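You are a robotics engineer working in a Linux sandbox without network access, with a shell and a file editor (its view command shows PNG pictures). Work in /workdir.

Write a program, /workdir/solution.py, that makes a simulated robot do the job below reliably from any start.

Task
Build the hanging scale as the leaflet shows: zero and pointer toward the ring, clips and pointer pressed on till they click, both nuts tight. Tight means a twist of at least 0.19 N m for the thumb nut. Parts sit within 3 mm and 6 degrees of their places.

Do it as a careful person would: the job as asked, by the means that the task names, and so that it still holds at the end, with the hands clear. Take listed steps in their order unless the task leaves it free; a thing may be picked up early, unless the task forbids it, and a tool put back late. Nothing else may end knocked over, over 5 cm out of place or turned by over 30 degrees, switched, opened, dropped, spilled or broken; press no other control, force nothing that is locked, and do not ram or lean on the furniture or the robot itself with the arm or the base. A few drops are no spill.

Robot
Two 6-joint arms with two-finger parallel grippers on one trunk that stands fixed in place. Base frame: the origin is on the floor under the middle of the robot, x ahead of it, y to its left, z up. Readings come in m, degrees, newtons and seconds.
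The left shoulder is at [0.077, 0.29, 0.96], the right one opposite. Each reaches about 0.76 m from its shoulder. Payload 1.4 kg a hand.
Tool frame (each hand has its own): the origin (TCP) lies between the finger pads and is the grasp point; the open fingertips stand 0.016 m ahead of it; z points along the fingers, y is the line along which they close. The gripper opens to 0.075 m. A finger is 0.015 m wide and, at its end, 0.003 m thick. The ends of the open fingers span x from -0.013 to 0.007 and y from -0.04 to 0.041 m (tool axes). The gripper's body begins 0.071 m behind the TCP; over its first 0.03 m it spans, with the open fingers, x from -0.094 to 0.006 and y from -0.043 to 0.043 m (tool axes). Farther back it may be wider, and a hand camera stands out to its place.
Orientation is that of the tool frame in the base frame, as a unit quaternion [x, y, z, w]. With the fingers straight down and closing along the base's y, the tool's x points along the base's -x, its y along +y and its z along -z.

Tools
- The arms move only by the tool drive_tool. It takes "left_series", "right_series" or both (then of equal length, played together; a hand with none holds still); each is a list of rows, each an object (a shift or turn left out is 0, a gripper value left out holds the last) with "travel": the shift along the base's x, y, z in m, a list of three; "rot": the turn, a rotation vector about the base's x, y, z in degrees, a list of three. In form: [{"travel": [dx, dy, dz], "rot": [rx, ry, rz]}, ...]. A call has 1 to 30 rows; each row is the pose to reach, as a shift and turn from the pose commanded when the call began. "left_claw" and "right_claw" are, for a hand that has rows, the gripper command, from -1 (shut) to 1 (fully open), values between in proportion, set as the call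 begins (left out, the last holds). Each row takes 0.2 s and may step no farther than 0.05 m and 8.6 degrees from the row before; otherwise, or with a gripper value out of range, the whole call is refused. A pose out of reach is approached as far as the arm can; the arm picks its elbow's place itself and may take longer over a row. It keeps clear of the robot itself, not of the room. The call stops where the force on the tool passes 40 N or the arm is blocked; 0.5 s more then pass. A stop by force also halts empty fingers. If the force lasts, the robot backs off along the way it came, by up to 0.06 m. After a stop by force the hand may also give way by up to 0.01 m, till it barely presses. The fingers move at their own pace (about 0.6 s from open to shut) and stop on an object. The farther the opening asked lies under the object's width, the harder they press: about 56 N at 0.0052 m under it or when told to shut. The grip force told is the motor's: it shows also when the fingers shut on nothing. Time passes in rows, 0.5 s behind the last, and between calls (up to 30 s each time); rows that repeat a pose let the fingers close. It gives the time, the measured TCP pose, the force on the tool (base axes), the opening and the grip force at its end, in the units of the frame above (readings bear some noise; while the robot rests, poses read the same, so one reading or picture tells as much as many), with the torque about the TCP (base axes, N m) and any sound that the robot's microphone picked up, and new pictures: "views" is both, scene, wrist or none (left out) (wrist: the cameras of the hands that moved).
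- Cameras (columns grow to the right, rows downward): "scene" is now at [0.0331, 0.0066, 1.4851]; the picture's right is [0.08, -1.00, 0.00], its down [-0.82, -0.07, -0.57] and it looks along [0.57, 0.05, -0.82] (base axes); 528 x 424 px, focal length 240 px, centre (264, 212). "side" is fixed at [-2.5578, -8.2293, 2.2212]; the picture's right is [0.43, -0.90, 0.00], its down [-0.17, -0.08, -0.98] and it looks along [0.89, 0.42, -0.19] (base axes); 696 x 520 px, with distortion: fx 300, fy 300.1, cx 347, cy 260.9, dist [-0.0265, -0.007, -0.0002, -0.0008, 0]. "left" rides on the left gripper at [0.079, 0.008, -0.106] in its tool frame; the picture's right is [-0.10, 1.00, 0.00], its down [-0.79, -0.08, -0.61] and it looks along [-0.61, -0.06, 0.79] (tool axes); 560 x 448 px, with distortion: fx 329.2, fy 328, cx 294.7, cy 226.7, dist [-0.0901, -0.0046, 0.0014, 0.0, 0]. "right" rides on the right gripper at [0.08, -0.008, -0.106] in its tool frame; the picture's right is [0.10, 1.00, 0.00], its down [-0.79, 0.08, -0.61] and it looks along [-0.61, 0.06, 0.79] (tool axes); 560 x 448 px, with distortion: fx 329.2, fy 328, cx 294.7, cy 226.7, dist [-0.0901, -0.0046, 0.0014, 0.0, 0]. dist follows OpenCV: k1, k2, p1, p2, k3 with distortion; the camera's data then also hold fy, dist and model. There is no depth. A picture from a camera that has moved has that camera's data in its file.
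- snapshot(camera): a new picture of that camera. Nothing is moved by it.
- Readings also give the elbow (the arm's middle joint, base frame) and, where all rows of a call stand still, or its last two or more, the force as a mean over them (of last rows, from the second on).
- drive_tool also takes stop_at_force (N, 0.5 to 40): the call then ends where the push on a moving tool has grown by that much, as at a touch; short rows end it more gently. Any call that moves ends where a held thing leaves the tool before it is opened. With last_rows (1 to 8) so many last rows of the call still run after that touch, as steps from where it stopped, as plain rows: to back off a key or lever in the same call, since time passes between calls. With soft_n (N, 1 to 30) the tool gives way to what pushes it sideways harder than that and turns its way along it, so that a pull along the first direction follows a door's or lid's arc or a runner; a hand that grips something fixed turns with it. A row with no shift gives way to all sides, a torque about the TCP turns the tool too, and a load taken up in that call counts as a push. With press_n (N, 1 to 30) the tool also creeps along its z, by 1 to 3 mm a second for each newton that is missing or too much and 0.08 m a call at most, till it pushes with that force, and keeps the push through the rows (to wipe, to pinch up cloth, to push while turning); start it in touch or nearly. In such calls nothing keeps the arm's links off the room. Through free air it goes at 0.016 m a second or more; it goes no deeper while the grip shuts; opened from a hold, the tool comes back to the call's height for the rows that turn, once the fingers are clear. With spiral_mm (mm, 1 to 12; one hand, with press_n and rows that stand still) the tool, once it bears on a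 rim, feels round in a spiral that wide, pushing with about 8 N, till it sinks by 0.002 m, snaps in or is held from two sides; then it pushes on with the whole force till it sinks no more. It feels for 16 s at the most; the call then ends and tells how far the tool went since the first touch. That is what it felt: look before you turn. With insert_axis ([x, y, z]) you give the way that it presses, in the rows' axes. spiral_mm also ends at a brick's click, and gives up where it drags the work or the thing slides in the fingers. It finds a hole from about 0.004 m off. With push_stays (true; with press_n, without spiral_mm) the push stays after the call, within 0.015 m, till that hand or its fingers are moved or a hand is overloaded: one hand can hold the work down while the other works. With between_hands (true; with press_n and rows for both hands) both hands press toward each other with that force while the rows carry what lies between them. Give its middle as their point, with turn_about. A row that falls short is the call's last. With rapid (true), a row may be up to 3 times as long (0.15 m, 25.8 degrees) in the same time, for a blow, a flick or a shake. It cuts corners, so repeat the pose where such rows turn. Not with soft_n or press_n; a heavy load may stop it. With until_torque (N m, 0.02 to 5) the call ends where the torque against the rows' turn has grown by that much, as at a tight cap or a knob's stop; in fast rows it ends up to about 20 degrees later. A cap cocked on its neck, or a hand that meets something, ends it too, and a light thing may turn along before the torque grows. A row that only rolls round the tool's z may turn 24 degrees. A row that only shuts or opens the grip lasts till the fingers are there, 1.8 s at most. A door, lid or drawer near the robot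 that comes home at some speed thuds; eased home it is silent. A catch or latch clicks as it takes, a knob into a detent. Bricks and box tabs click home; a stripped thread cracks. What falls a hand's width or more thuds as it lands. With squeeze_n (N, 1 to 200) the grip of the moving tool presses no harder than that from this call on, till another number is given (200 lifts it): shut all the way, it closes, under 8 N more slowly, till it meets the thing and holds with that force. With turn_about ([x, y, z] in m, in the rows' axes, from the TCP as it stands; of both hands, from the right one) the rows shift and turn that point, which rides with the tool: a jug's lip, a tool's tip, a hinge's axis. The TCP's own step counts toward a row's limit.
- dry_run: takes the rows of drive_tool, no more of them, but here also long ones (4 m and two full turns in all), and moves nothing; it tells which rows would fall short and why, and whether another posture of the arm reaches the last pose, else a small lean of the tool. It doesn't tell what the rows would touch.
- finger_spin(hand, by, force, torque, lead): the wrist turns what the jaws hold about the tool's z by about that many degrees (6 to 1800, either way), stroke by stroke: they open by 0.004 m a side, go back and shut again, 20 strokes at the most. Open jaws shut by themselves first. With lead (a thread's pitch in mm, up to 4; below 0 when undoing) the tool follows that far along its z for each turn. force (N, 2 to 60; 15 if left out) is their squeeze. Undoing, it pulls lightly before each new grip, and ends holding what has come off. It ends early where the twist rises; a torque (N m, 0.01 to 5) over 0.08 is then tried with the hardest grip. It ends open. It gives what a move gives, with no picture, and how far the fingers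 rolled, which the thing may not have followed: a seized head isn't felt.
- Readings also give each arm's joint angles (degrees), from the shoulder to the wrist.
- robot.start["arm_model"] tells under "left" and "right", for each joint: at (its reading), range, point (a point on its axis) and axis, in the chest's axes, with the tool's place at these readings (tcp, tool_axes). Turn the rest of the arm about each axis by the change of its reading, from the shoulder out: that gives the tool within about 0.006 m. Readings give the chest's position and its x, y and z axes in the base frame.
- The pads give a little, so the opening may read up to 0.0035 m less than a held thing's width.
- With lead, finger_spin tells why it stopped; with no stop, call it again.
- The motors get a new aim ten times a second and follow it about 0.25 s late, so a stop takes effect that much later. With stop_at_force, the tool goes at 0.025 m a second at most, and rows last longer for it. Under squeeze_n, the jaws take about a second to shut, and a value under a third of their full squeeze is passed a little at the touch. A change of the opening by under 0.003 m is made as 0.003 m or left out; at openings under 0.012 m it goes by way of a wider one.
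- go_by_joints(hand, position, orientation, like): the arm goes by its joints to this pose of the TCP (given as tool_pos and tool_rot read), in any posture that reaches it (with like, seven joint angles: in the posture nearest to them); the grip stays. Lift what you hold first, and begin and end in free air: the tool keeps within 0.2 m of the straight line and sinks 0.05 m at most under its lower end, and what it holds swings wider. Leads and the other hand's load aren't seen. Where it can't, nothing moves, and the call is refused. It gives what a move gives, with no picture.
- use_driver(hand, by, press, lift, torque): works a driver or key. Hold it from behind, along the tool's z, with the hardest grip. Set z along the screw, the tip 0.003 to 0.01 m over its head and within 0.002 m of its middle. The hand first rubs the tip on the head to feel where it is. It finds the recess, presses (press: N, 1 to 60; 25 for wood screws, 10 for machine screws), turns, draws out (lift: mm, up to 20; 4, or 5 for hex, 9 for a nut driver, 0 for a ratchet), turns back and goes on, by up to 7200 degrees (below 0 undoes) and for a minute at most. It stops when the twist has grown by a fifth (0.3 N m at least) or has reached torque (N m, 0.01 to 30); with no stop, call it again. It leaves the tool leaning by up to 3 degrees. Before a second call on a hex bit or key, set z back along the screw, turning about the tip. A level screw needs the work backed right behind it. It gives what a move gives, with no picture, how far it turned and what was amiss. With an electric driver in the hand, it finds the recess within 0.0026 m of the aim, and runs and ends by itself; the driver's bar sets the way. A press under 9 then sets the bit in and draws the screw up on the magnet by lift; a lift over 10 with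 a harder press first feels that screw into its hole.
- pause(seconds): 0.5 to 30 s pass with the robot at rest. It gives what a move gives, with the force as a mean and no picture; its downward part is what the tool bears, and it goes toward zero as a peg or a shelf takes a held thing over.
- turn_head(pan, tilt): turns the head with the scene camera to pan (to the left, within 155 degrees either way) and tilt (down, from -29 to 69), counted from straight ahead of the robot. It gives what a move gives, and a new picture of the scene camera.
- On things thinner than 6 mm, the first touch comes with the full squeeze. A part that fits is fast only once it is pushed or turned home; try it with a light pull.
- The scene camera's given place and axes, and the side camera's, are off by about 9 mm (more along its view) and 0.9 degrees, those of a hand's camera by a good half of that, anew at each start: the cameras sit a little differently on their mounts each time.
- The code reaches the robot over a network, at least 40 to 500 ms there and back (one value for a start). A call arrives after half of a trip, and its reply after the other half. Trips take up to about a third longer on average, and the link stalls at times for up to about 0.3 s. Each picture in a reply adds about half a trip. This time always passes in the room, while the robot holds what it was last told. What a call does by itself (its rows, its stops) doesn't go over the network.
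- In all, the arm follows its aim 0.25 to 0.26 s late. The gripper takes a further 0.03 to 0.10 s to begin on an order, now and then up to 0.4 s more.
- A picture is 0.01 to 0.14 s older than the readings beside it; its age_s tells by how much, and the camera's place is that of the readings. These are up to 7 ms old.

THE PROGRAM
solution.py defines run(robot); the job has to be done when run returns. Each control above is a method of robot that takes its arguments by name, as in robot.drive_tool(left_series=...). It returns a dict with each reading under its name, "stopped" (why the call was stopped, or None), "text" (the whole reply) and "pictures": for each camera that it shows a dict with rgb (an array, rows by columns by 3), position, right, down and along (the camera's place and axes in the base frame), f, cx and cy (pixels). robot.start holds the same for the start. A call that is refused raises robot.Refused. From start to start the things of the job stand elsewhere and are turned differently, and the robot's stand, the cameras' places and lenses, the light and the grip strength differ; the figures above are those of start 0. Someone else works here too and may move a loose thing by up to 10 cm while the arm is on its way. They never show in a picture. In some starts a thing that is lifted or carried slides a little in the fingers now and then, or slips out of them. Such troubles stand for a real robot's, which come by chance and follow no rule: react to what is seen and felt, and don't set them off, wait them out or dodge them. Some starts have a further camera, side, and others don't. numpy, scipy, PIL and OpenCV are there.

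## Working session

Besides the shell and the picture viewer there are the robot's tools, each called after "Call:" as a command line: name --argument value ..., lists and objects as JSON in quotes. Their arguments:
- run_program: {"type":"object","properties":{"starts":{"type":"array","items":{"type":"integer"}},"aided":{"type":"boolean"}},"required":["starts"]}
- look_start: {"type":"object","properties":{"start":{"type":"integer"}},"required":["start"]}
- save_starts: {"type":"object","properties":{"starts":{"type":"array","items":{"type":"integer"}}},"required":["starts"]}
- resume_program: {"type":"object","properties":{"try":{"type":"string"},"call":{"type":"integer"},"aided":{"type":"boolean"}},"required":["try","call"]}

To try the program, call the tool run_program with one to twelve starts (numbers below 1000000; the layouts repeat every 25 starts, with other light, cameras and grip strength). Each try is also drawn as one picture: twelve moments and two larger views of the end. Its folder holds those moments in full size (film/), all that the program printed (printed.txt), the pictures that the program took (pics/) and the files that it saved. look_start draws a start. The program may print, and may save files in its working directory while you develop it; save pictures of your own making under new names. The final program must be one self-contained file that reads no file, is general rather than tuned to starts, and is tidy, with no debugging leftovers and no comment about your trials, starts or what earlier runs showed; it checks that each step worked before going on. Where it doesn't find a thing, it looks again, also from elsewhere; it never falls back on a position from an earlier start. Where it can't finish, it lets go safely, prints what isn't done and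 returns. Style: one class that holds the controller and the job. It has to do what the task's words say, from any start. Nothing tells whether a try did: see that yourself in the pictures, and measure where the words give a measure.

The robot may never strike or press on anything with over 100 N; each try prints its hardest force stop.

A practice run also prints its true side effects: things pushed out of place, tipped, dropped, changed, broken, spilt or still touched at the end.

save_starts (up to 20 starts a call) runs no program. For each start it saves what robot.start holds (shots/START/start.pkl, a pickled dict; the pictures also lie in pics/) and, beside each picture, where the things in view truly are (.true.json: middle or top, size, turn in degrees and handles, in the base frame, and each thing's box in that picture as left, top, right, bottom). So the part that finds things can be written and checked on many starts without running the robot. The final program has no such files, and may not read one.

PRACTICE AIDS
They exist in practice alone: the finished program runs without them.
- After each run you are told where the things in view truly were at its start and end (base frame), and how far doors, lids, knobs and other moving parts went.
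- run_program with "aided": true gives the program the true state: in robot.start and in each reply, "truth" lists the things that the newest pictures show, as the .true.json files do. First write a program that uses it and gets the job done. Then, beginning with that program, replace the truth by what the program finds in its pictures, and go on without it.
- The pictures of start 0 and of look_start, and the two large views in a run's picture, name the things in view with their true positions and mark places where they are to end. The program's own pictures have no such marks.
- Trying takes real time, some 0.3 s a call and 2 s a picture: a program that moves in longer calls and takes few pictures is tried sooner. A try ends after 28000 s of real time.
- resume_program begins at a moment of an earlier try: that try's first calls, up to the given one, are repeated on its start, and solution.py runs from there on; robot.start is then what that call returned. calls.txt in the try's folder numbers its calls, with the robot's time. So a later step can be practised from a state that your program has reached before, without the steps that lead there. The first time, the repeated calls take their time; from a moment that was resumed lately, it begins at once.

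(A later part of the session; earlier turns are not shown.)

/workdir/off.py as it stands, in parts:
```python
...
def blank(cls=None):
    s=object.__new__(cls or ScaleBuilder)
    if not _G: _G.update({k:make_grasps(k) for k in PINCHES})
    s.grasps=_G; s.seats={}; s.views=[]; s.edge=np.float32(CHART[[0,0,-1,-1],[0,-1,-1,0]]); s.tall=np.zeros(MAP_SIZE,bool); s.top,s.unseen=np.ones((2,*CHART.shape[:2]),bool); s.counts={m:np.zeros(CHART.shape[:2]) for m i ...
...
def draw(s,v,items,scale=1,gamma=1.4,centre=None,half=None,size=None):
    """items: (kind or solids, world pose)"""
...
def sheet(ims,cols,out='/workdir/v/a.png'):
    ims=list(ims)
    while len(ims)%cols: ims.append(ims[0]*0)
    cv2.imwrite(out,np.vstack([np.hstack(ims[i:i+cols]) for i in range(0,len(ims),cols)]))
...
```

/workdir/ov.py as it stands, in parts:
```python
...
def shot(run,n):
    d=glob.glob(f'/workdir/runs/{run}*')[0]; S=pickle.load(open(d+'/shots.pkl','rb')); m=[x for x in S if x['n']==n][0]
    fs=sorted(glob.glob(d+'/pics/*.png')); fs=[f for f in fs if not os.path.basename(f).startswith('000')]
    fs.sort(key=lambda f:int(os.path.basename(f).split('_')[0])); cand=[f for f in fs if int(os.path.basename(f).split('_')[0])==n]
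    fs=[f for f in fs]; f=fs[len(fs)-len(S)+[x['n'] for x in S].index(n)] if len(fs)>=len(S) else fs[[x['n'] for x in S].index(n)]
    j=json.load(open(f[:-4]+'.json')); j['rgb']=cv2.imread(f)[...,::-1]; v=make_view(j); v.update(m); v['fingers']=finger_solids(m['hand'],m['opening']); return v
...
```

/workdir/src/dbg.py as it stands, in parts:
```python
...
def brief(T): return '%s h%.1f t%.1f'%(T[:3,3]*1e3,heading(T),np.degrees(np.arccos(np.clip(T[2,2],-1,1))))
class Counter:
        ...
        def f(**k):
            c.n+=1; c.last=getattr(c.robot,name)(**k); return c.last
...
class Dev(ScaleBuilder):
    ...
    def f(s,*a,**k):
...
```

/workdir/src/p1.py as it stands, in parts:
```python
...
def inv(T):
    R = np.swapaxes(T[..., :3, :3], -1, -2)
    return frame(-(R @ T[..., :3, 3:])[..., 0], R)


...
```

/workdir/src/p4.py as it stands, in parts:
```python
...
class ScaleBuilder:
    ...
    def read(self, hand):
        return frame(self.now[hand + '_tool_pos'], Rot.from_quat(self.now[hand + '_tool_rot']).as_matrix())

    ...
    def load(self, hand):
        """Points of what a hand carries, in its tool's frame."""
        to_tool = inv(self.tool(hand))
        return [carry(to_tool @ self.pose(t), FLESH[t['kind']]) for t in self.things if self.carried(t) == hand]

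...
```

```bash
cd /workdir && ls runs | tail -1; sed -n '/put case/,$p' runs/020*/log.txt | cut -c1-200
```

```text
020_start0
> put case [call 127]
  see #129 left case 0.58 467 [ 1.6 -1.1 -1.4 -0.5 -0.9 -0.2]
  see #129 left case 0.57 483 [ 1.1 -0.9 -1.5 -0.7 -1.2 -0.2]
  see #129 left case 0.56 453 [ 1.5 -1.  -1.3 -0.5 -0.8 -0.3]
  see #129 left case 0.58 488 [ 1.1 -0.8 -1.5 -0.7 -1.2 -0.2]
  see #129 left case 0.15 87 [-7.7 -0.3  6.6 -2.1 17.   1.2]
  see #129 left case 0.21 165 [  3.7   0.2   0.7   1.5 -14.8  -0.3]
  lower left 3.0 Fz 17.7
  grip w 14.5
  see #135 left case 0.7 752 [ 8.6 -1.2  8.5 -0.2 -6.5 -0.2]
> route case [call 135]
<route 0.0 left 9 tilt 13 from [410.9  35.1 748.8] h-150.2 t6.5 to None cpu 0.0
> take case [call 135]
  see #137 left case 0.79 601 [ 3.8  0.7 -1.3 -0.  -0.1  0.3]
  see #139 left case 0.74 554 [ 0.3  0.9 -0.2 -0.1 -0.   0.1]
  lower left -0.7 Fz 2.3
  grip w 3.5
  see #145 left case 0.18 129 [ 0.6  0.2  0.2  0.5 -0.3  0.3]
  see #145 left case 0.35 270 [ 2.6 -5.3 -0.5  0.9 -0.1 -4.2]
  see #145 left case 0.21 136 [ 2.7  0.9  4.2  2.2  3.8 -0.2]
  see #145 left case 0.21 140 [ 6.1 -0.8  4.  -1.2 -5.9 -1. ]
  see #145 left case 0.11 69 [-3.7  5.7  3.7 10.2 12.9  1.6]
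  see #145 left case 0.22 162 [  8.4  -7.2   5.9 -13.1 -15.3  -0.8]
  lower left 4.2 Fz -3.5
  grip w 14.5
> seek case [call 148]
  see #150 left case 0.79 799 [ 5.  -7.8  2.2  0.5  0.3 -5.8]
  see #150 left case 0.47 483 [ 5.1 -8.   1.5 -1.9  0.4  6.9]
  see #150 left case 0.79 799 [ 5.  -7.8  2.2  0.5  0.3 -5.8]
  see #150 left case 0.18 189 [ 15.3 -12.9 -10.1   0.9   2.3 -82.8]
  see #150 left case 0.16 139 [  2.  -10.  -31.4   1.1   5.3 -81.1]
  see #150 left case 0.19 173 [  9.1 -19.5 -16.6   6.1   3.6 -91.4]
< take False
> route case [call 150]
<route 0.0 left 9 tilt 13 from [419.9  28.9 749.4] h-155.6 t6.3 to None cpu 0.0
> take case [call 150]
  see #152 left case 0.79 594 [ 2.   1.5 -1.4  0.2 -0.2  0.1]
  see #154 left case 0.73 563 [0.  0.5 0.  0.  0.  0. ]
  lower left -0.8 Fz 1.4
  grip w 3.7
  see #160 left case 0.32 239 [ 1.2 -2.6 -2.1 -0.3  0.7 -0.9]
  see #160 left case 0.37 280 [ 0.1 -3.3 -2.2  0.4  0.1 -3.8]
  see #160 left case 0.41 280 [ 0.4 -1.9  2.4  2.5  3.9 -4.8]
  see #160 left case 0.19 122 [ 5.1  0.5  3.  -1.6 -5.7 -0.8]
  see #160 left case 0.1 74 [-6.8  1.2  0.3 11.9 13.1 -1.3]
  see #160 left case 0.27 199 [  5.2  -5.9   5.3 -15.5 -13.5  -2.5]
  lower left 8.8 Fz 3.6
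  grip w 15.0
> seek case [call 164]
  see #166 left case 0.76 743 [ 1.5 -7.2  0.6  0.5  0.1 -4.4]
  see #166 left case 0.45 449 [ 1.4 -7.5  0.2 -0.6  0.2  3.7]
  see #166 left case 0.76 743 [ 1.5 -7.2  0.6  0.5  0.1 -4.4]
  see #166 left case 0.77 745 [ 1.5 -7.2  0.6  0.4  0.1 -4.4]
  see #166 left case 0.77 744 [ 1.5 -7.2  0.6  0.5  0.1 -4.4]
  see #166 left case 0.35 345 [  2.1  -8.1  -1.7   0.6   5.4 -14.9]
< take False
> route case [call 166]
<route 0.0 left 9 tilt 13 from [423.4  23.6 748.7] h-160.0 t6.4 to None cpu 0.0
> take case [call 166]
  see #168 left case 0.78 610 [-1.5 -0.8 -0.6 -0.  -0.3 -0.1]
  see #170 left case 0.72 562 [-0.7 -0.1  0.3  0.2  0.2 -0.2]
  lower left -0.3 Fz 2.6
  grip w 3.5
  see #176 left case 0.28 217 [ 1.5 -1.8 -1.9 -1.8 -0.3 -0.8]
  see #176 left case 0.48 348 [ 2.5 -4.1 -0.8  0.4  0.5 -3.9]
  see #176 left case 0.52 347 [ 1.8 -3.3  2.2  2.2  2.6 -4.9]
  see #176 left case 0.23 150 [ 6.1 -3.1  4.1 -4.3 -6.1 -1.3]
  see #176 left case 0.1 71 [-6.6  1.2  2.2 13.2 12.4 -0.5]
  see #176 left case 0.26 194 [  5.8  -7.2   5.7 -16.7 -13.2  -2.1]
< take True
> put case [call 176]
  see #178 left case 0.51 346 [ 0.1 -0.7 -1.2 -0.4 -0.5  0. ]
  see #178 left case 0.61 432 [ 0.  -0.9 -2.8 -1.3 -1.2  0.1]
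  see #178 left case 0.27 189 [-0.2 -0.4  3.6  1.8  3.4  0.1]
  see #178 left case 0.38 246 [ 1.5 -1.6 -0.7 -2.9 -3.6 -0.4]
  see #178 left case 0.1 63 [-2.4  1.3  1.6  8.8 11.6  0.7]
  see #178 left case 0.22 149 [  2.8  -3.1   3.5 -10.3 -11.3   0.2]
  lower left 0.1 Fz 3.3
  grip w 14.5
  see #185 left case 0.8 663 [ 0.8  0.2  0.8 -0.3  0.1  0.5]
  see #188 left case 0.6 489 [-0.2 -0.3  0.4  0.6  0.1 -0.1]
  see #191 left case 0.59 543 [-3.4 -0.2  0.6 -0.3 -0.1  0.1]
  see #193 left case 0.49 356 [ 2.4 -1.8  1.  -0.2 -0.  -0.6]
  see #195 left case 0.59 665 [ 0.7 -1.5 -0.3 -0.4 -0.2 -0.4]
  see #199 right case 0.74 640 [0.2 2.  0.6 0.3 0.4 0.4]
  see #202 right case 0.53 461 [-1.9  1.6  0.1  0.3  0.5  0.3]
  see #204 right case 0.62 487 [ 1.9  4.2 -0.1  0.4  0.1  0.2]
  see #206 right case 0.6 543 [-1.4  2.1 -0.5 -0.  -0.1 -0. ]
CHECKPOINT moved 206 t=441
> fit_part hook bar 0 [call 206]
> route hook bar [call 206]
<route 6.7 right 169 tilt 31 from [ 601.4 -104.9  740.4] h-84.9 t0.6 to [ 407.8 -405.4  739.3] h-150.0 t0.0 cpu 0.6
> route hook bar [call 206]
<route 6.7 right 169 tilt 31 from [ 601.4 -104.9  740.4] h-84.9 t0.6 to [ 407.8 -405.4  739.3] h-150.0 t0.0 cpu 0.6
> take hook bar [call 206]
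  see #208 right hook bar 0.71 323 [-5.8 -4.4 -0.9 -0.3  0.5 -0.1]
  see #210 right hook bar 0.62 307 [ 0.1  0.7 -0.7  0.3  0.8  0.5]
  lower left -2.0 Fz 6.4
  grip w 7.0
  see #216 right hook bar 0.63 267 [ 1.2 -1.3 -1.1 -0.2 -0.2 -0.1]
  see #216 right hook bar 0.62 272 [ 1.2 -1.3 -1.1 -0.2 -0.2 -0.1]
  see #216 right hook bar 0.45 198 [-0.2 -1.3 -0.9 -0.3  5.7  0.7]
  see #216 right hook bar 0.6 242 [ 1.  -1.2 -0.6  0.4 -3.2  0.2]
  see #216 right hook bar 0.3 125 [-2.4 -1.7 -0.6 -1.7 16.7  0.4]
  see #216 right hook bar 0.59 236 [ 1.2 -1.2 -0.6  0.4 -3.8  0.2]
< take True
> put hook bar [call 216]
  see #218 right hook bar 0.57 242 [ 0.2  1.   0.8  0.1 -0.1  0.4]
  see #218 right hook bar 0.58 243 [ 0.3  0.4  0.5  0.1  0.2 -0.2]
  see #218 right hook bar 0.44 192 [-0.1  1.1  0.4  5.   2.9  0.5]
  see #218 right hook bar 0.58 247 [ 0.4  0.4  0.4  0.1  0.2 -0.1]
  see #218 right hook bar 0.32 131 [-0.5  2.3  0.2 14.1  8.3  0.5]
  see #218 right hook bar 0.42 156 [ 1.1 -0.6  0.3 -6.6 -3.8  0. ]
  lower left -1.9 Fz 13.5
  grip w 18.0
  see #224 right hook bar 0.66 273 [ 0.4 -1.7  0.7 -0.4  1.4 -0.4]
> route hook bar [call 224]
<route 1.3 right 74 tilt 8 from [ 408.2 -407.1  740.3] h-150.4 t1.5 to None cpu 0.0
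> take hook bar [call 224]
  see #226 right hook bar 0.93 404 [-2.2  2.6 -0.2  0.6  0.6  0.7]
  see #228 right hook bar 0.89 438 [-0.   0.3 -0.5 -0.3  0.1  0. ]
  lower left -1.0 Fz 5.1
  grip w 6.0
  see #234 right hook bar 0.35 156 [ 0.4  0.5 -1.6 -0.2 -1.9  1. ]
  see #234 right hook bar 0.79 329 [ 2.5  1.8 -1.3 -1.5 -1.7  0.7]
  see #234 right hook bar 0.79 332 [ 2.5  1.8 -1.3 -1.3 -1.6  0.7]
  see #234 right hook bar 0.8 335 [ 2.5  1.8 -1.4 -1.7 -1.8  0.7]
  see #234 right hook bar 0.8 332 [ 2.5  1.8 -1.3 -0.9 -1.6  0.8]
  see #234 right hook bar 0.8 336 [ 2.5  1.8 -1.4 -1.9 -1.9  0.7]
< take True
CHECKPOINT holding hook bar 234 t=486
> insert hook bar [call 234]
  see #237 right hook bar 0.78 339 [ 0.1 -0.1  0.7  0.6  0.1 -0.2]
  see #237 right case 0.7 707 [-1.8  1.9  0.4  0.2  0.5  0.3]
  aim [-1.7  0.9 -0.9 -0.3  0.1  0.5]
  see #239 right hook bar 0.75 324 [ 0.2  0.1  0.1 -1.3 -0.5 -0.2]
  see #239 right case 0.68 706 [-1.3  1.1  0.2  0.1  0.   0.2]
  aim [-1.6  1.3  0.9  1.2  0.5  0.8]
  see #241 right hook bar 0.76 329 [0.  0.2 0.2 1.4 0.6 0. ]
  see #241 right case 0.7 674 [ 1.3 -1.3 -0.   0.1 -0.  -0.2]
  aim [ 1.2 -1.2  0.6 -1.1 -0.5 -0.1]
  see #244 right hook bar 0.77 329 [ 0.4 -0.1  0.3 -1.2 -0.6 -0. ]
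  see #244 right case 0.7 692 [-0.8  0.8  0.1 -0.1  0.   0.2]
  aim [-1.1  1.  -0.3  1.1  0.5  0.2]
  see #249 right hook bar 0.6 257 [ 0.4 -0.5 -0.8 -3.2 -0.9 -0.1]
  see #249 right hook bar 0.61 260 [ 0.4 -0.5 -0.8 -3.2 -0.9 -0.1]
  see #249 right hook bar 0.67 280 [ 0.2 -0.3 -1.2 -3.  -2.1 -0.7]
  see #249 right hook bar 0.63 268 [ 0.4 -0.4 -0.9 -7.  -3.2 -0.7]
  see #249 right hook bar 0.56 250 [-0.2  0.2 -1.   2.8  1.9  0.4]
  see #249 right hook bar 0.66 275 [ 0.2 -0.4 -1.2 -3.7 -2.3 -0.7]
  see #249 right case 0.71 758 [ 1.2 -0.9  0.   0.  -0.1 -0.1]
  aim [ 0.6 -0.4  1.9  2.9  1.7  0.5]
  see #253 right hook bar 0.69 291 [-0.3 -0.2 -0.1 -0.7 -0.2  0. ]
  see #253 right hook bar 0.69 292 [-0.3 -0.2 -0.  -0.8 -0.2  0. ]
  see #253 right hook bar 0.69 291 [-0.3 -0.2 -0.1 -0.6 -0.2  0. ]
  see #253 right hook bar 0.69 291 [-0.3 -0.2 -0.  -1.  -0.3  0. ]
  see #253 right hook bar 0.57 260 [-0.8  0.3  0.2  5.6  3.9  0.9]
  see #253 right hook bar 0.6 241 [ 0.9 -0.3 -2.4 -2.5 -2.7  0.7]
  see #253 right case 0.69 753 [-0.2 -0.1 -0.  -0.  -0.  -0. ]
  aim [ 0.   0.1 -0.3  1.   0.1 -0.3]
  see #258 right hook bar 0.68 285 [ 0.2  0.2  0.2  0.3  0.  -0. ]
  see #258 right hook bar 0.68 284 [ 0.3  0.2  0.2 -0.2  0.1  0.1]
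  see #258 right hook bar 0.69 289 [0.2 0.2 0.2 0.6 0.2 0. ]
  see #258 right hook bar 0.69 287 [ 0.3  0.2  0.2 -0.2  0.   0. ]
  see #258 right hook bar 0.58 263 [-0.2  0.6  0.3  6.8  3.8  0.9]
  see #258 right hook bar 0.68 275 [ 1.6  0.1 -2.5 -3.2 -3.5  0.7]
  see #258 right case 0.67 734 [-0.8  1.3  0.8  0.  -0.1  0.2]
  aim [-0.3  0.6 -0.9  0.1 -0.1  0. ]
  see #263 right hook bar 0.68 282 [0.2 0.3 0.6 1.2 0.1 0. ]
  see #263 right hook bar 0.68 284 [0.2 0.3 0.6 1.  0.1 0. ]
  see #263 right hook bar 0.68 284 [0.2 0.3 0.6 1.2 0.1 0. ]
  see #263 right hook bar 0.68 283 [0.2 0.3 0.6 0.7 0.  0. ]
  see #263 right hook bar 0.6 265 [-0.4  0.9  0.9  7.1  3.5  0.8]
  see #263 right hook bar 0.67 271 [ 1.7  0.3 -2.  -3.8 -4.3  0.7]
  see #263 right case 0.71 770 [-0.5  0.5 -0.   0.   0.   0.1]
  aim [-1.2 -0.3 -0.6 -1.1  0.2 -0. ]
  see #267 right hook bar 0.7 292 [-0.4 -0.5 -0.7 -0.5  0.1 -0. ]
  see #267 right hook bar 0.69 290 [-0.4 -0.5 -0.7 -0.4  0.1 -0. ]
  see #267 right hook bar 0.7 296 [-0.4 -0.5 -0.8 -0.2  0.2  0. ]
  see #267 right hook bar 0.69 288 [-0.4 -0.5 -0.7 -0.7  0.1 -0. ]
  see #267 right hook bar 0.54 250 [-1.1  0.   0.   5.9  4.6  0.8]
  see #267 right hook bar 0.66 269 [ 1.1 -0.6 -3.4 -4.8 -3.8  0.7]
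  see #267 right case 0.69 752 [-0.3 -0.3 -0.8 -0.1  0.1  0. ]
  aim [-0.2  0.4 -0.   0.3 -0.1  0.3]
  lower left 2.2 Fz 10.8
  see #269 right hook bar 0.61 219 [ 0.6 -0.2 -2.5 -1.7 -1.3  0.5]
  see #269 right hook bar 0.73 222 [ 0.4  0.1 -2.7 -3.  -2.6  0.1]
  see #269 right hook bar 0.59 194 [ 0.4 -0.1 -3.   0.9 -1.2  0.5]
  see #269 right hook bar 0.75 234 [ 0.3  0.2 -2.7 -2.3 -2.2  0.2]
  see #269 right hook bar 0.51 202 [-0.3  1.2 -2.6 10.6  4.2  0.8]
  see #269 right hook bar 0.57 152 [ 0.7 -0.6 -2.9 -8.  -7.1  1.1]
  see #269 right case 0.7 731 [-0.6  0.1 -1.7 -0.1  0.1  0.1]
  at [ 0.1 -0.2  1.2 -2.1 -1.7  0.1]
< insert True
  grip w 12.7
  see #273 right case 0.43 437 [ 0.9 -0.2 -0.  -0.8  0.3  0.6]
  see #273 right case 0.64 672 [ 1.7  0.7  2.1  0.2 -0.2  0.1]
  see #273 right hook bar 0.75 335 [ 1.3  0.3  1.6 -0.5 -0.1 -2.5]
SEATED hook bar [ 0.5  0.3  0.6  3.2 -0.1 -2.5]
< fit_part None
CHECKPOINT hook bar 273 t=540
> fit_part hanger 0 [call 273]
> route hanger [call 273]
<route 2.8 right 52 tilt 7 from [ 427.1 -166.4  739.4] h168.6 t0.1 to None cpu 0.0
> route hanger [call 273]
<route 2.8 right 52 tilt 7 from [ 427.1 -166.4  739.4] h168.6 t0.1 to None cpu 0.0
> take hanger [call 273]
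  see #275 right hanger 0.72 352 [-5.3  0.5 -0.1 -0.  -0.2  1. ]
  see #277 right hanger 0.69 365 [-0.4  1.8 -0.4 -0.5 -0.1  0.1]
  lower left -1.1 Fz 8.1
  grip w 17.0
  grip w 21.0
> seek hanger [call 283]
add hanger [ 412.8 -202.4  748.6] h169.3 t2.0 #285
< take False
> route hanger [call 285]
<route 2.8 right 52 tilt 7 from [ 419.9 -164.4  739.8] h169.3 t2.0 to None cpu 0.0
> take hanger [call 285]
  see #287 right hanger 0.66 288 [ 2.5 -0.4 -1.   1.1 -0.8 -0. ]
  see #290 right hanger 0.65 337 [ 0.1 -1.  -0.8  0.  -0.2 -0.2]
  lower left -0.5 Fz 9.4
  grip w 17.3
  grip w 21.3
> seek hanger [call 297]
add hanger [ 412.7 -202.1  748.6] h169.2 t2.3 #299
< take False
> route hanger [call 299]
<route 2.8 right 52 tilt 8 from [ 419.9 -164.1  739.7] h169.2 t2.3 to None cpu 0.0
> take hanger [call 299]
  see #301 right hanger 0.7 301 [ 3.1 -0.2 -0.9  1.4 -0.6 -0.1]
  see #304 right hanger 0.65 338 [-0.3 -0.4 -0.3  0.2  0.  -0. ]
  lower left -0.9 Fz 9.9
  grip w 17.3
  grip w 21.3
> seek hanger [call 309]
add hanger [ 412.7 -200.6  748.7] h168.9 t2.4 #311
< take False
> route hanger [call 311]
<route 2.8 right 52 tilt 8 from [ 420.1 -162.7  739.7] h168.9 t2.4 to None cpu 0.0
> take hanger [call 311]
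  see #313 right hanger 0.67 291 [ 3.2 -0.5 -1.1  1.4 -0.5 -0.1]
  see #316 right hanger 0.69 355 [-0.4 -0.1 -0.   0.3 -0.3 -0.1]
  lower left -0.9 Fz 8.4
  grip w 17.3
  grip w 21.3
> seek hanger [call 321]
add hanger [ 411.7 -209.   746.9] h168.6 t0.1 #337
< take False
> route hanger [call 337]
<route 2.8 right 52 tilt 8 from [ 419.4 -170.8  739.3] h168.6 t0.1 to None cpu 0.0
> take hanger [call 337]
  see #339 right hanger 0.64 300 [ 4.   8.7 -0.2 -0.6  0.  -0.2]
  see #342 right hanger 0.65 335 [-0.4  0.9 -0.6  0.1 -0.1  0.1]
  lower left -1.1 Fz 8.9
  grip w 17.3
  grip w 21.3
> seek hanger [call 348]
add hanger [ 416.4 -205.2  747.2] h169.0 t0.6 #360
< take False
> route hanger [call 360]
<route 2.8 right 52 tilt 7 from [ 423.7 -166.9  739.7] h169.0 t0.6 to None cpu 0.0
> take hanger [call 360]
  see #362 right hanger 0.71 348 [-0.9  5.7 -1.1 -0.8 -0.5 -0.4]
  see #364 right hanger 0.63 325 [ 0.1 -0.3 -0.5  0.1 -0.3  0.1]
  lower left -1.1 Fz 13.5
  grip w 16.8
  grip w 20.8
> seek hanger [call 370]
add hanger [ 413.7 -198.9  748.6] h168.0 t1.9 #372
< take False
> route hanger [call 372]
<route 2.8 right 52 tilt 7 from [ 421.6 -161.1  739.7] h168.0 t1.9 to None cpu 0.0
> take hanger [call 372]
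  see #374 right hanger 0.67 293 [ 1.7  1.  -0.6  1.1 -0.7  0.2]
  see #377 right hanger 0.65 338 [ 0.4 -1.1 -0.7  0.2 -0.3 -0.2]
  lower left -1.1 Fz 8.9
  grip w 17.0
  grip w 21.0
> seek hanger [call 383]
add hanger [ 413.1 -199.   748.1] h168.0 t1.6 #385
< take False
> route hanger [call 385]
<route 2.8 right 52 tilt 8 from [ 421.2 -161.1  739.5] h168.0 t1.6 to None cpu 0.0
> take hanger [call 385]
  see #387 right hanger 0.65 310 [ 2.9 -0.1 -1.6  0.6 -0.6  0. ]
  see #389 right hanger 0.63 327 [-0.1 -0.9 -0.2  0.2 -0.1 -0.2]
  lower left -0.2 Fz 11.3
  grip w 17.3
  grip w 21.3
> seek hanger [call 395]
add hanger [ 412.8 -199.   748.4] h168.1 t1.9 #397
< take False
> route hanger [call 397]
<route 2.8 right 52 tilt 7 from [ 420.7 -161.1  739.8] h168.1 t1.9 to None cpu 0.0
> take hanger [call 397]
  see #399 right hanger 0.67 314 [ 3.   0.3 -1.5  0.7 -0.9  0. ]
  see #402 right hanger 0.65 337 [ 0.  -1.2  0.   0.2 -0.1 -0.1]
  lower left -1.1 Fz 11.2
  grip w 16.8
  grip w 20.8
> seek hanger [call 408]
add hanger [ 418.7 -199.3  748.8] h167.4 t0.9 #431
< take False
> route hanger [call 431]
<route 2.8 right 52 tilt 7 from [ 427.  -161.3  740.6] h167.4 t0.9 to None cpu 0.0
> take hanger [call 431]
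  see #435 right hanger 0.69 301 [-3.8 -0.4 -1.2  0.4 -0.7  0.7]
  see #438 right hanger 0.67 348 [ 0.5 -0.8 -0.7 -0.3 -0.3 -0.2]
  lower left -1.0 Fz 8.7
  grip w 17.3
  grip w 21.3
> seek hanger [call 444]
add hanger [ 413.1 -198.5  748.4] h168.3 t2.7 #446
< take False
> route hanger [call 446]
<route 2.8 right 52 tilt 8 from [ 420.8 -160.7  739.8] h168.3 t2.7 to None cpu 0.0
> take hanger [call 446]
  see #448 right hanger 0.7 302 [ 2.8 -0.6 -1.2  1.7 -0.9 -0. ]
  see #451 right hanger 0.66 343 [ 0.2 -0.8  0.1  0.4 -0.4 -0.2]
  lower left -0.9 Fz 8.4
  grip w 17.3
  grip w 21.3
> seek hanger [call 456]
add hanger [ 413.1 -198.7  748.4] h168.3 t2.1 #458
< take False
> route hanger [call 458]
<route 2.8 right 52 tilt 7 from [ 420.9 -160.9  739.7] h168.3 t2.1 to None cpu 0.0
> take hanger [call 458]
  see #460 right hanger 0.66 286 [ 2.5  0.3 -1.   1.1 -0.7  0. ]
  see #463 right hanger 0.63 327 [ 0.2 -0.9 -0.7  0.2 -0.1 -0.2]
  lower left -0.4 Fz 8.6
  grip w 17.3
  grip w 21.3
> seek hanger [call 470]
add hanger [ 412.7 -198.   748.5] h168.2 t2.1 #472
< take False
> route hanger [call 472]
<route 2.8 right 52 tilt 7 from [ 420.6 -160.2  739.7] h168.2 t2.1 to None cpu 0.0
> take hanger [call 472]
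  see #474 right hanger 0.68 293 [ 2.7 -0.  -0.5  1.3 -0.9  0.1]
  see #477 right hanger 0.64 331 [ 0.1 -1.1 -1.   0.1  0.1 -0.4]
  lower left -0.5 Fz 9.4
  grip w 17.3
  grip w 21.3
> seek hanger [call 484]
add hanger [ 412.5 -196.8  747.9] h167.7 t1.7 #486
< take False
> route hanger [call 486]
<route 2.8 right 52 tilt 7 from [ 420.7 -159.   739.7] h167.7 t1.7 to None cpu 0.0
> take hanger [call 486]
  see #488 right hanger 0.66 288 [ 2.3 -0.  -0.6  0.9 -0.7  0.2]
  see #491 right hanger 0.66 340 [ 0.9 -1.6 -0.7  0.  -0.3 -0.4]
  lower left -0.6 Fz 7.4
  grip w 17.3
  grip w 21.3
> seek hanger [call 497]
add hanger [ 412.9 -197.   748.5] h167.4 t1.6 #499
< take False
Traceback (most recent call last):
  File "solution.py", line 1641, in run
    try: experiment(s)
         ~~~~~~~~~~^^^
  File "solution.py", line 1669, in experiment
    s.fit_part(k,i); s.checkpoint(k)
    ~~~~~~~~~~^^^^^
  File "solution.py", line 1647, in f
    r=getattr(ScaleBuilder,name)(s,*a,**k)
  File "solution.py", line 1566, in fit_part
    grasp = self.fetch(thing, final.min(0))
  File "solution.py", line 1487, in fetch
    raise RuntimeError(f"the {thing['kind']} could not be picked up")
RuntimeError: the hanger could not be picked up
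```

```bash
cd /workdir && python ov.py 020 2 520 "234:hook bar:170" "258:hook bar:170" "273:hook bar:170" "277:hanger:170"; python - <<'E'
import pickle
S=pickle.load(open('/workdir/runs/020_start0/shots.pkl','rb'))
for x in S:
    if x['n'] in(127,129,135,178,185,269,273): print(x['n'],[(t['name'][:6],t['centre'],t['yaw']) for t in x['truth'] if t['name'] in('scale case','hook bar')],[(k,(T[:3,3]*1e3).round(1)) for k,T,sh in x['fits'][:2]],[(k,(T[:3,3]*1e3).round(1)) for k,T,h,s in x['poses'] if k=='cradle'])
E
```

```text
127 [('hook b', [0.584, -0.107, 0.748], -85.0), ('scale ', [0.566, 0.106, 0.816], -89.0)] [('case', array([566.7, 107. , 783.4])), ('case', array([566.8, 107. , 783.4]))] [('cradle', array([577.6, 100. , 739.1]))]
129 [('hook b', [0.584, -0.107, 0.748], -85.0), ('scale ', [0.412, 0.045, 0.793], -146.0)] [('case', array([412.2,  42.5, 759.3])), ('case', array([411.7,  42.7, 759.2]))] [('cradle', array([577.6, 100. , 739.1]))]
135 [('hook b', [0.584, -0.107, 0.748], -85.0), ('scale ', [0.407, 0.037, 0.781], -150.0)] [('case', array([410.9,  35.1, 747.6]))] [('cradle', array([577.6, 100. , 739.1]))]
178 [('hook b', [0.584, -0.107, 0.748], -85.0), ('scale ', [0.411, 0.03, 0.794], -156.0)] [('case', array([413.8,  29.4, 763.7])), ('case', array([413.7,  29.2, 762.1]))] [('cradle', array([577.6, 100. , 739.1]))]
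185 [('hook b', [0.584, -0.107, 0.748], -85.0), ('scale ', [0.399, 0.038, 0.773], -150.0)] [('case', array([403. ,  36.5, 739.9]))] [('cradle', array([577.6, 100. , 739.1]))]
269 [('hook b', [0.368, 0.09, 0.754], -149.0), ('scale ', [0.399, 0.038, 0.773], -150.0)] [('hook bar', array([372.2,  81.1, 745.2])), ('hook bar', array([372. ,  81.4, 745. ]))] [('cradle', array([577.6, 100. , 739.1]))]
273 [('hook b', [0.369, 0.091, 0.752], -151.0), ('scale ', [0.4, 0.039, 0.773], -149.0)] [('case', array([397.6,  40.3, 738.2])), ('case', array([398.3,  41.2, 740.4]))] [('cradle', array([577.6, 100. , 739.1]))]
```

View /workdir/v/a.png

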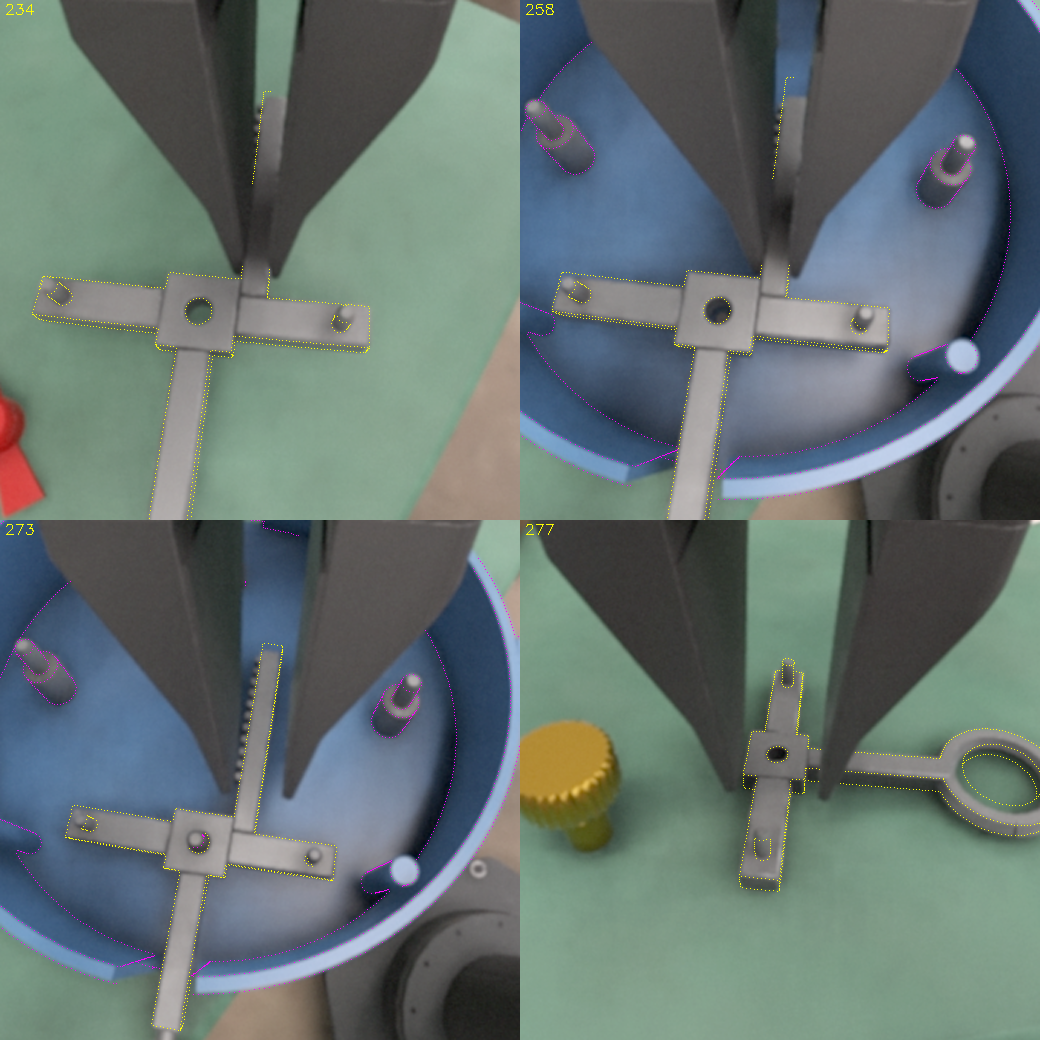

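```bash
cd /workdir && cat > t.py <<'E'
import sys; sys.argv=['x']
exec(open('ov.py').read().split("if __name__")[0])
S=pickle.load(open('/workdir/runs/020_start0/shots.pkl','rb'))
for x in S:
    if 115<x['n']<140: print(x['n'],'tool',brief(x['camera']@inv(x['mount'])),[brief(T) for k,T,sh in x['fits'][:1]])
ims=[]
for n in (129,185,191,202):
    v=shot('020',n); s=blank(); s.mount={v['hand']:v['mount']}
    C=max(v['fits'],key=lambda f:f[2])[1]; cr=[T for k,T,h,se in v['poses'] if k=='cradle'][0]
    ims.append(draw(s,v,[('cradle',cr),('case',C)],size=500,centre=(280,224),half=280))
sheet(ims,2)
E
python t.py
```

```text
116 tool [ 403.3 -111.3  799.4] h-71.0 t143.1 ['[ 401.6 -108.4  741.5] h15.0 t0.1']
119 tool [502.5 137.2 836. ] h60.8 t165.4 ['[575.4 100.4 755.9] h-90.0 t0.3']
121 tool [501.5 138.9 812.5] h64.4 t165.2 ['[575.5 100.9 755.5] h-90.0 t0.2']
127 tool [493.6 143.5 826.4] h76.6 t164.8 ['[566.7 107.  783.4] h-88.5 t2.4']
129 tool [403.3 126.  800. ] h4.2 t165.3 ['[412.2  42.5 759.3] h-146.3 t1.3']
135 tool [391.7 116.4 808.9] h-11.9 t167.0 ['[410.9  35.1 747.6] h-150.2 t6.5']
137 tool [355.6 -32.7 821.9] h-9.1 t166.6 ['[414.6  35.7 747.4] h-150.0 t6.6']
139 tool [360.3 -30.7 798.5] h-6.2 t166.5 ['[414.9  36.6 747.2] h-149.8 t6.6']
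```

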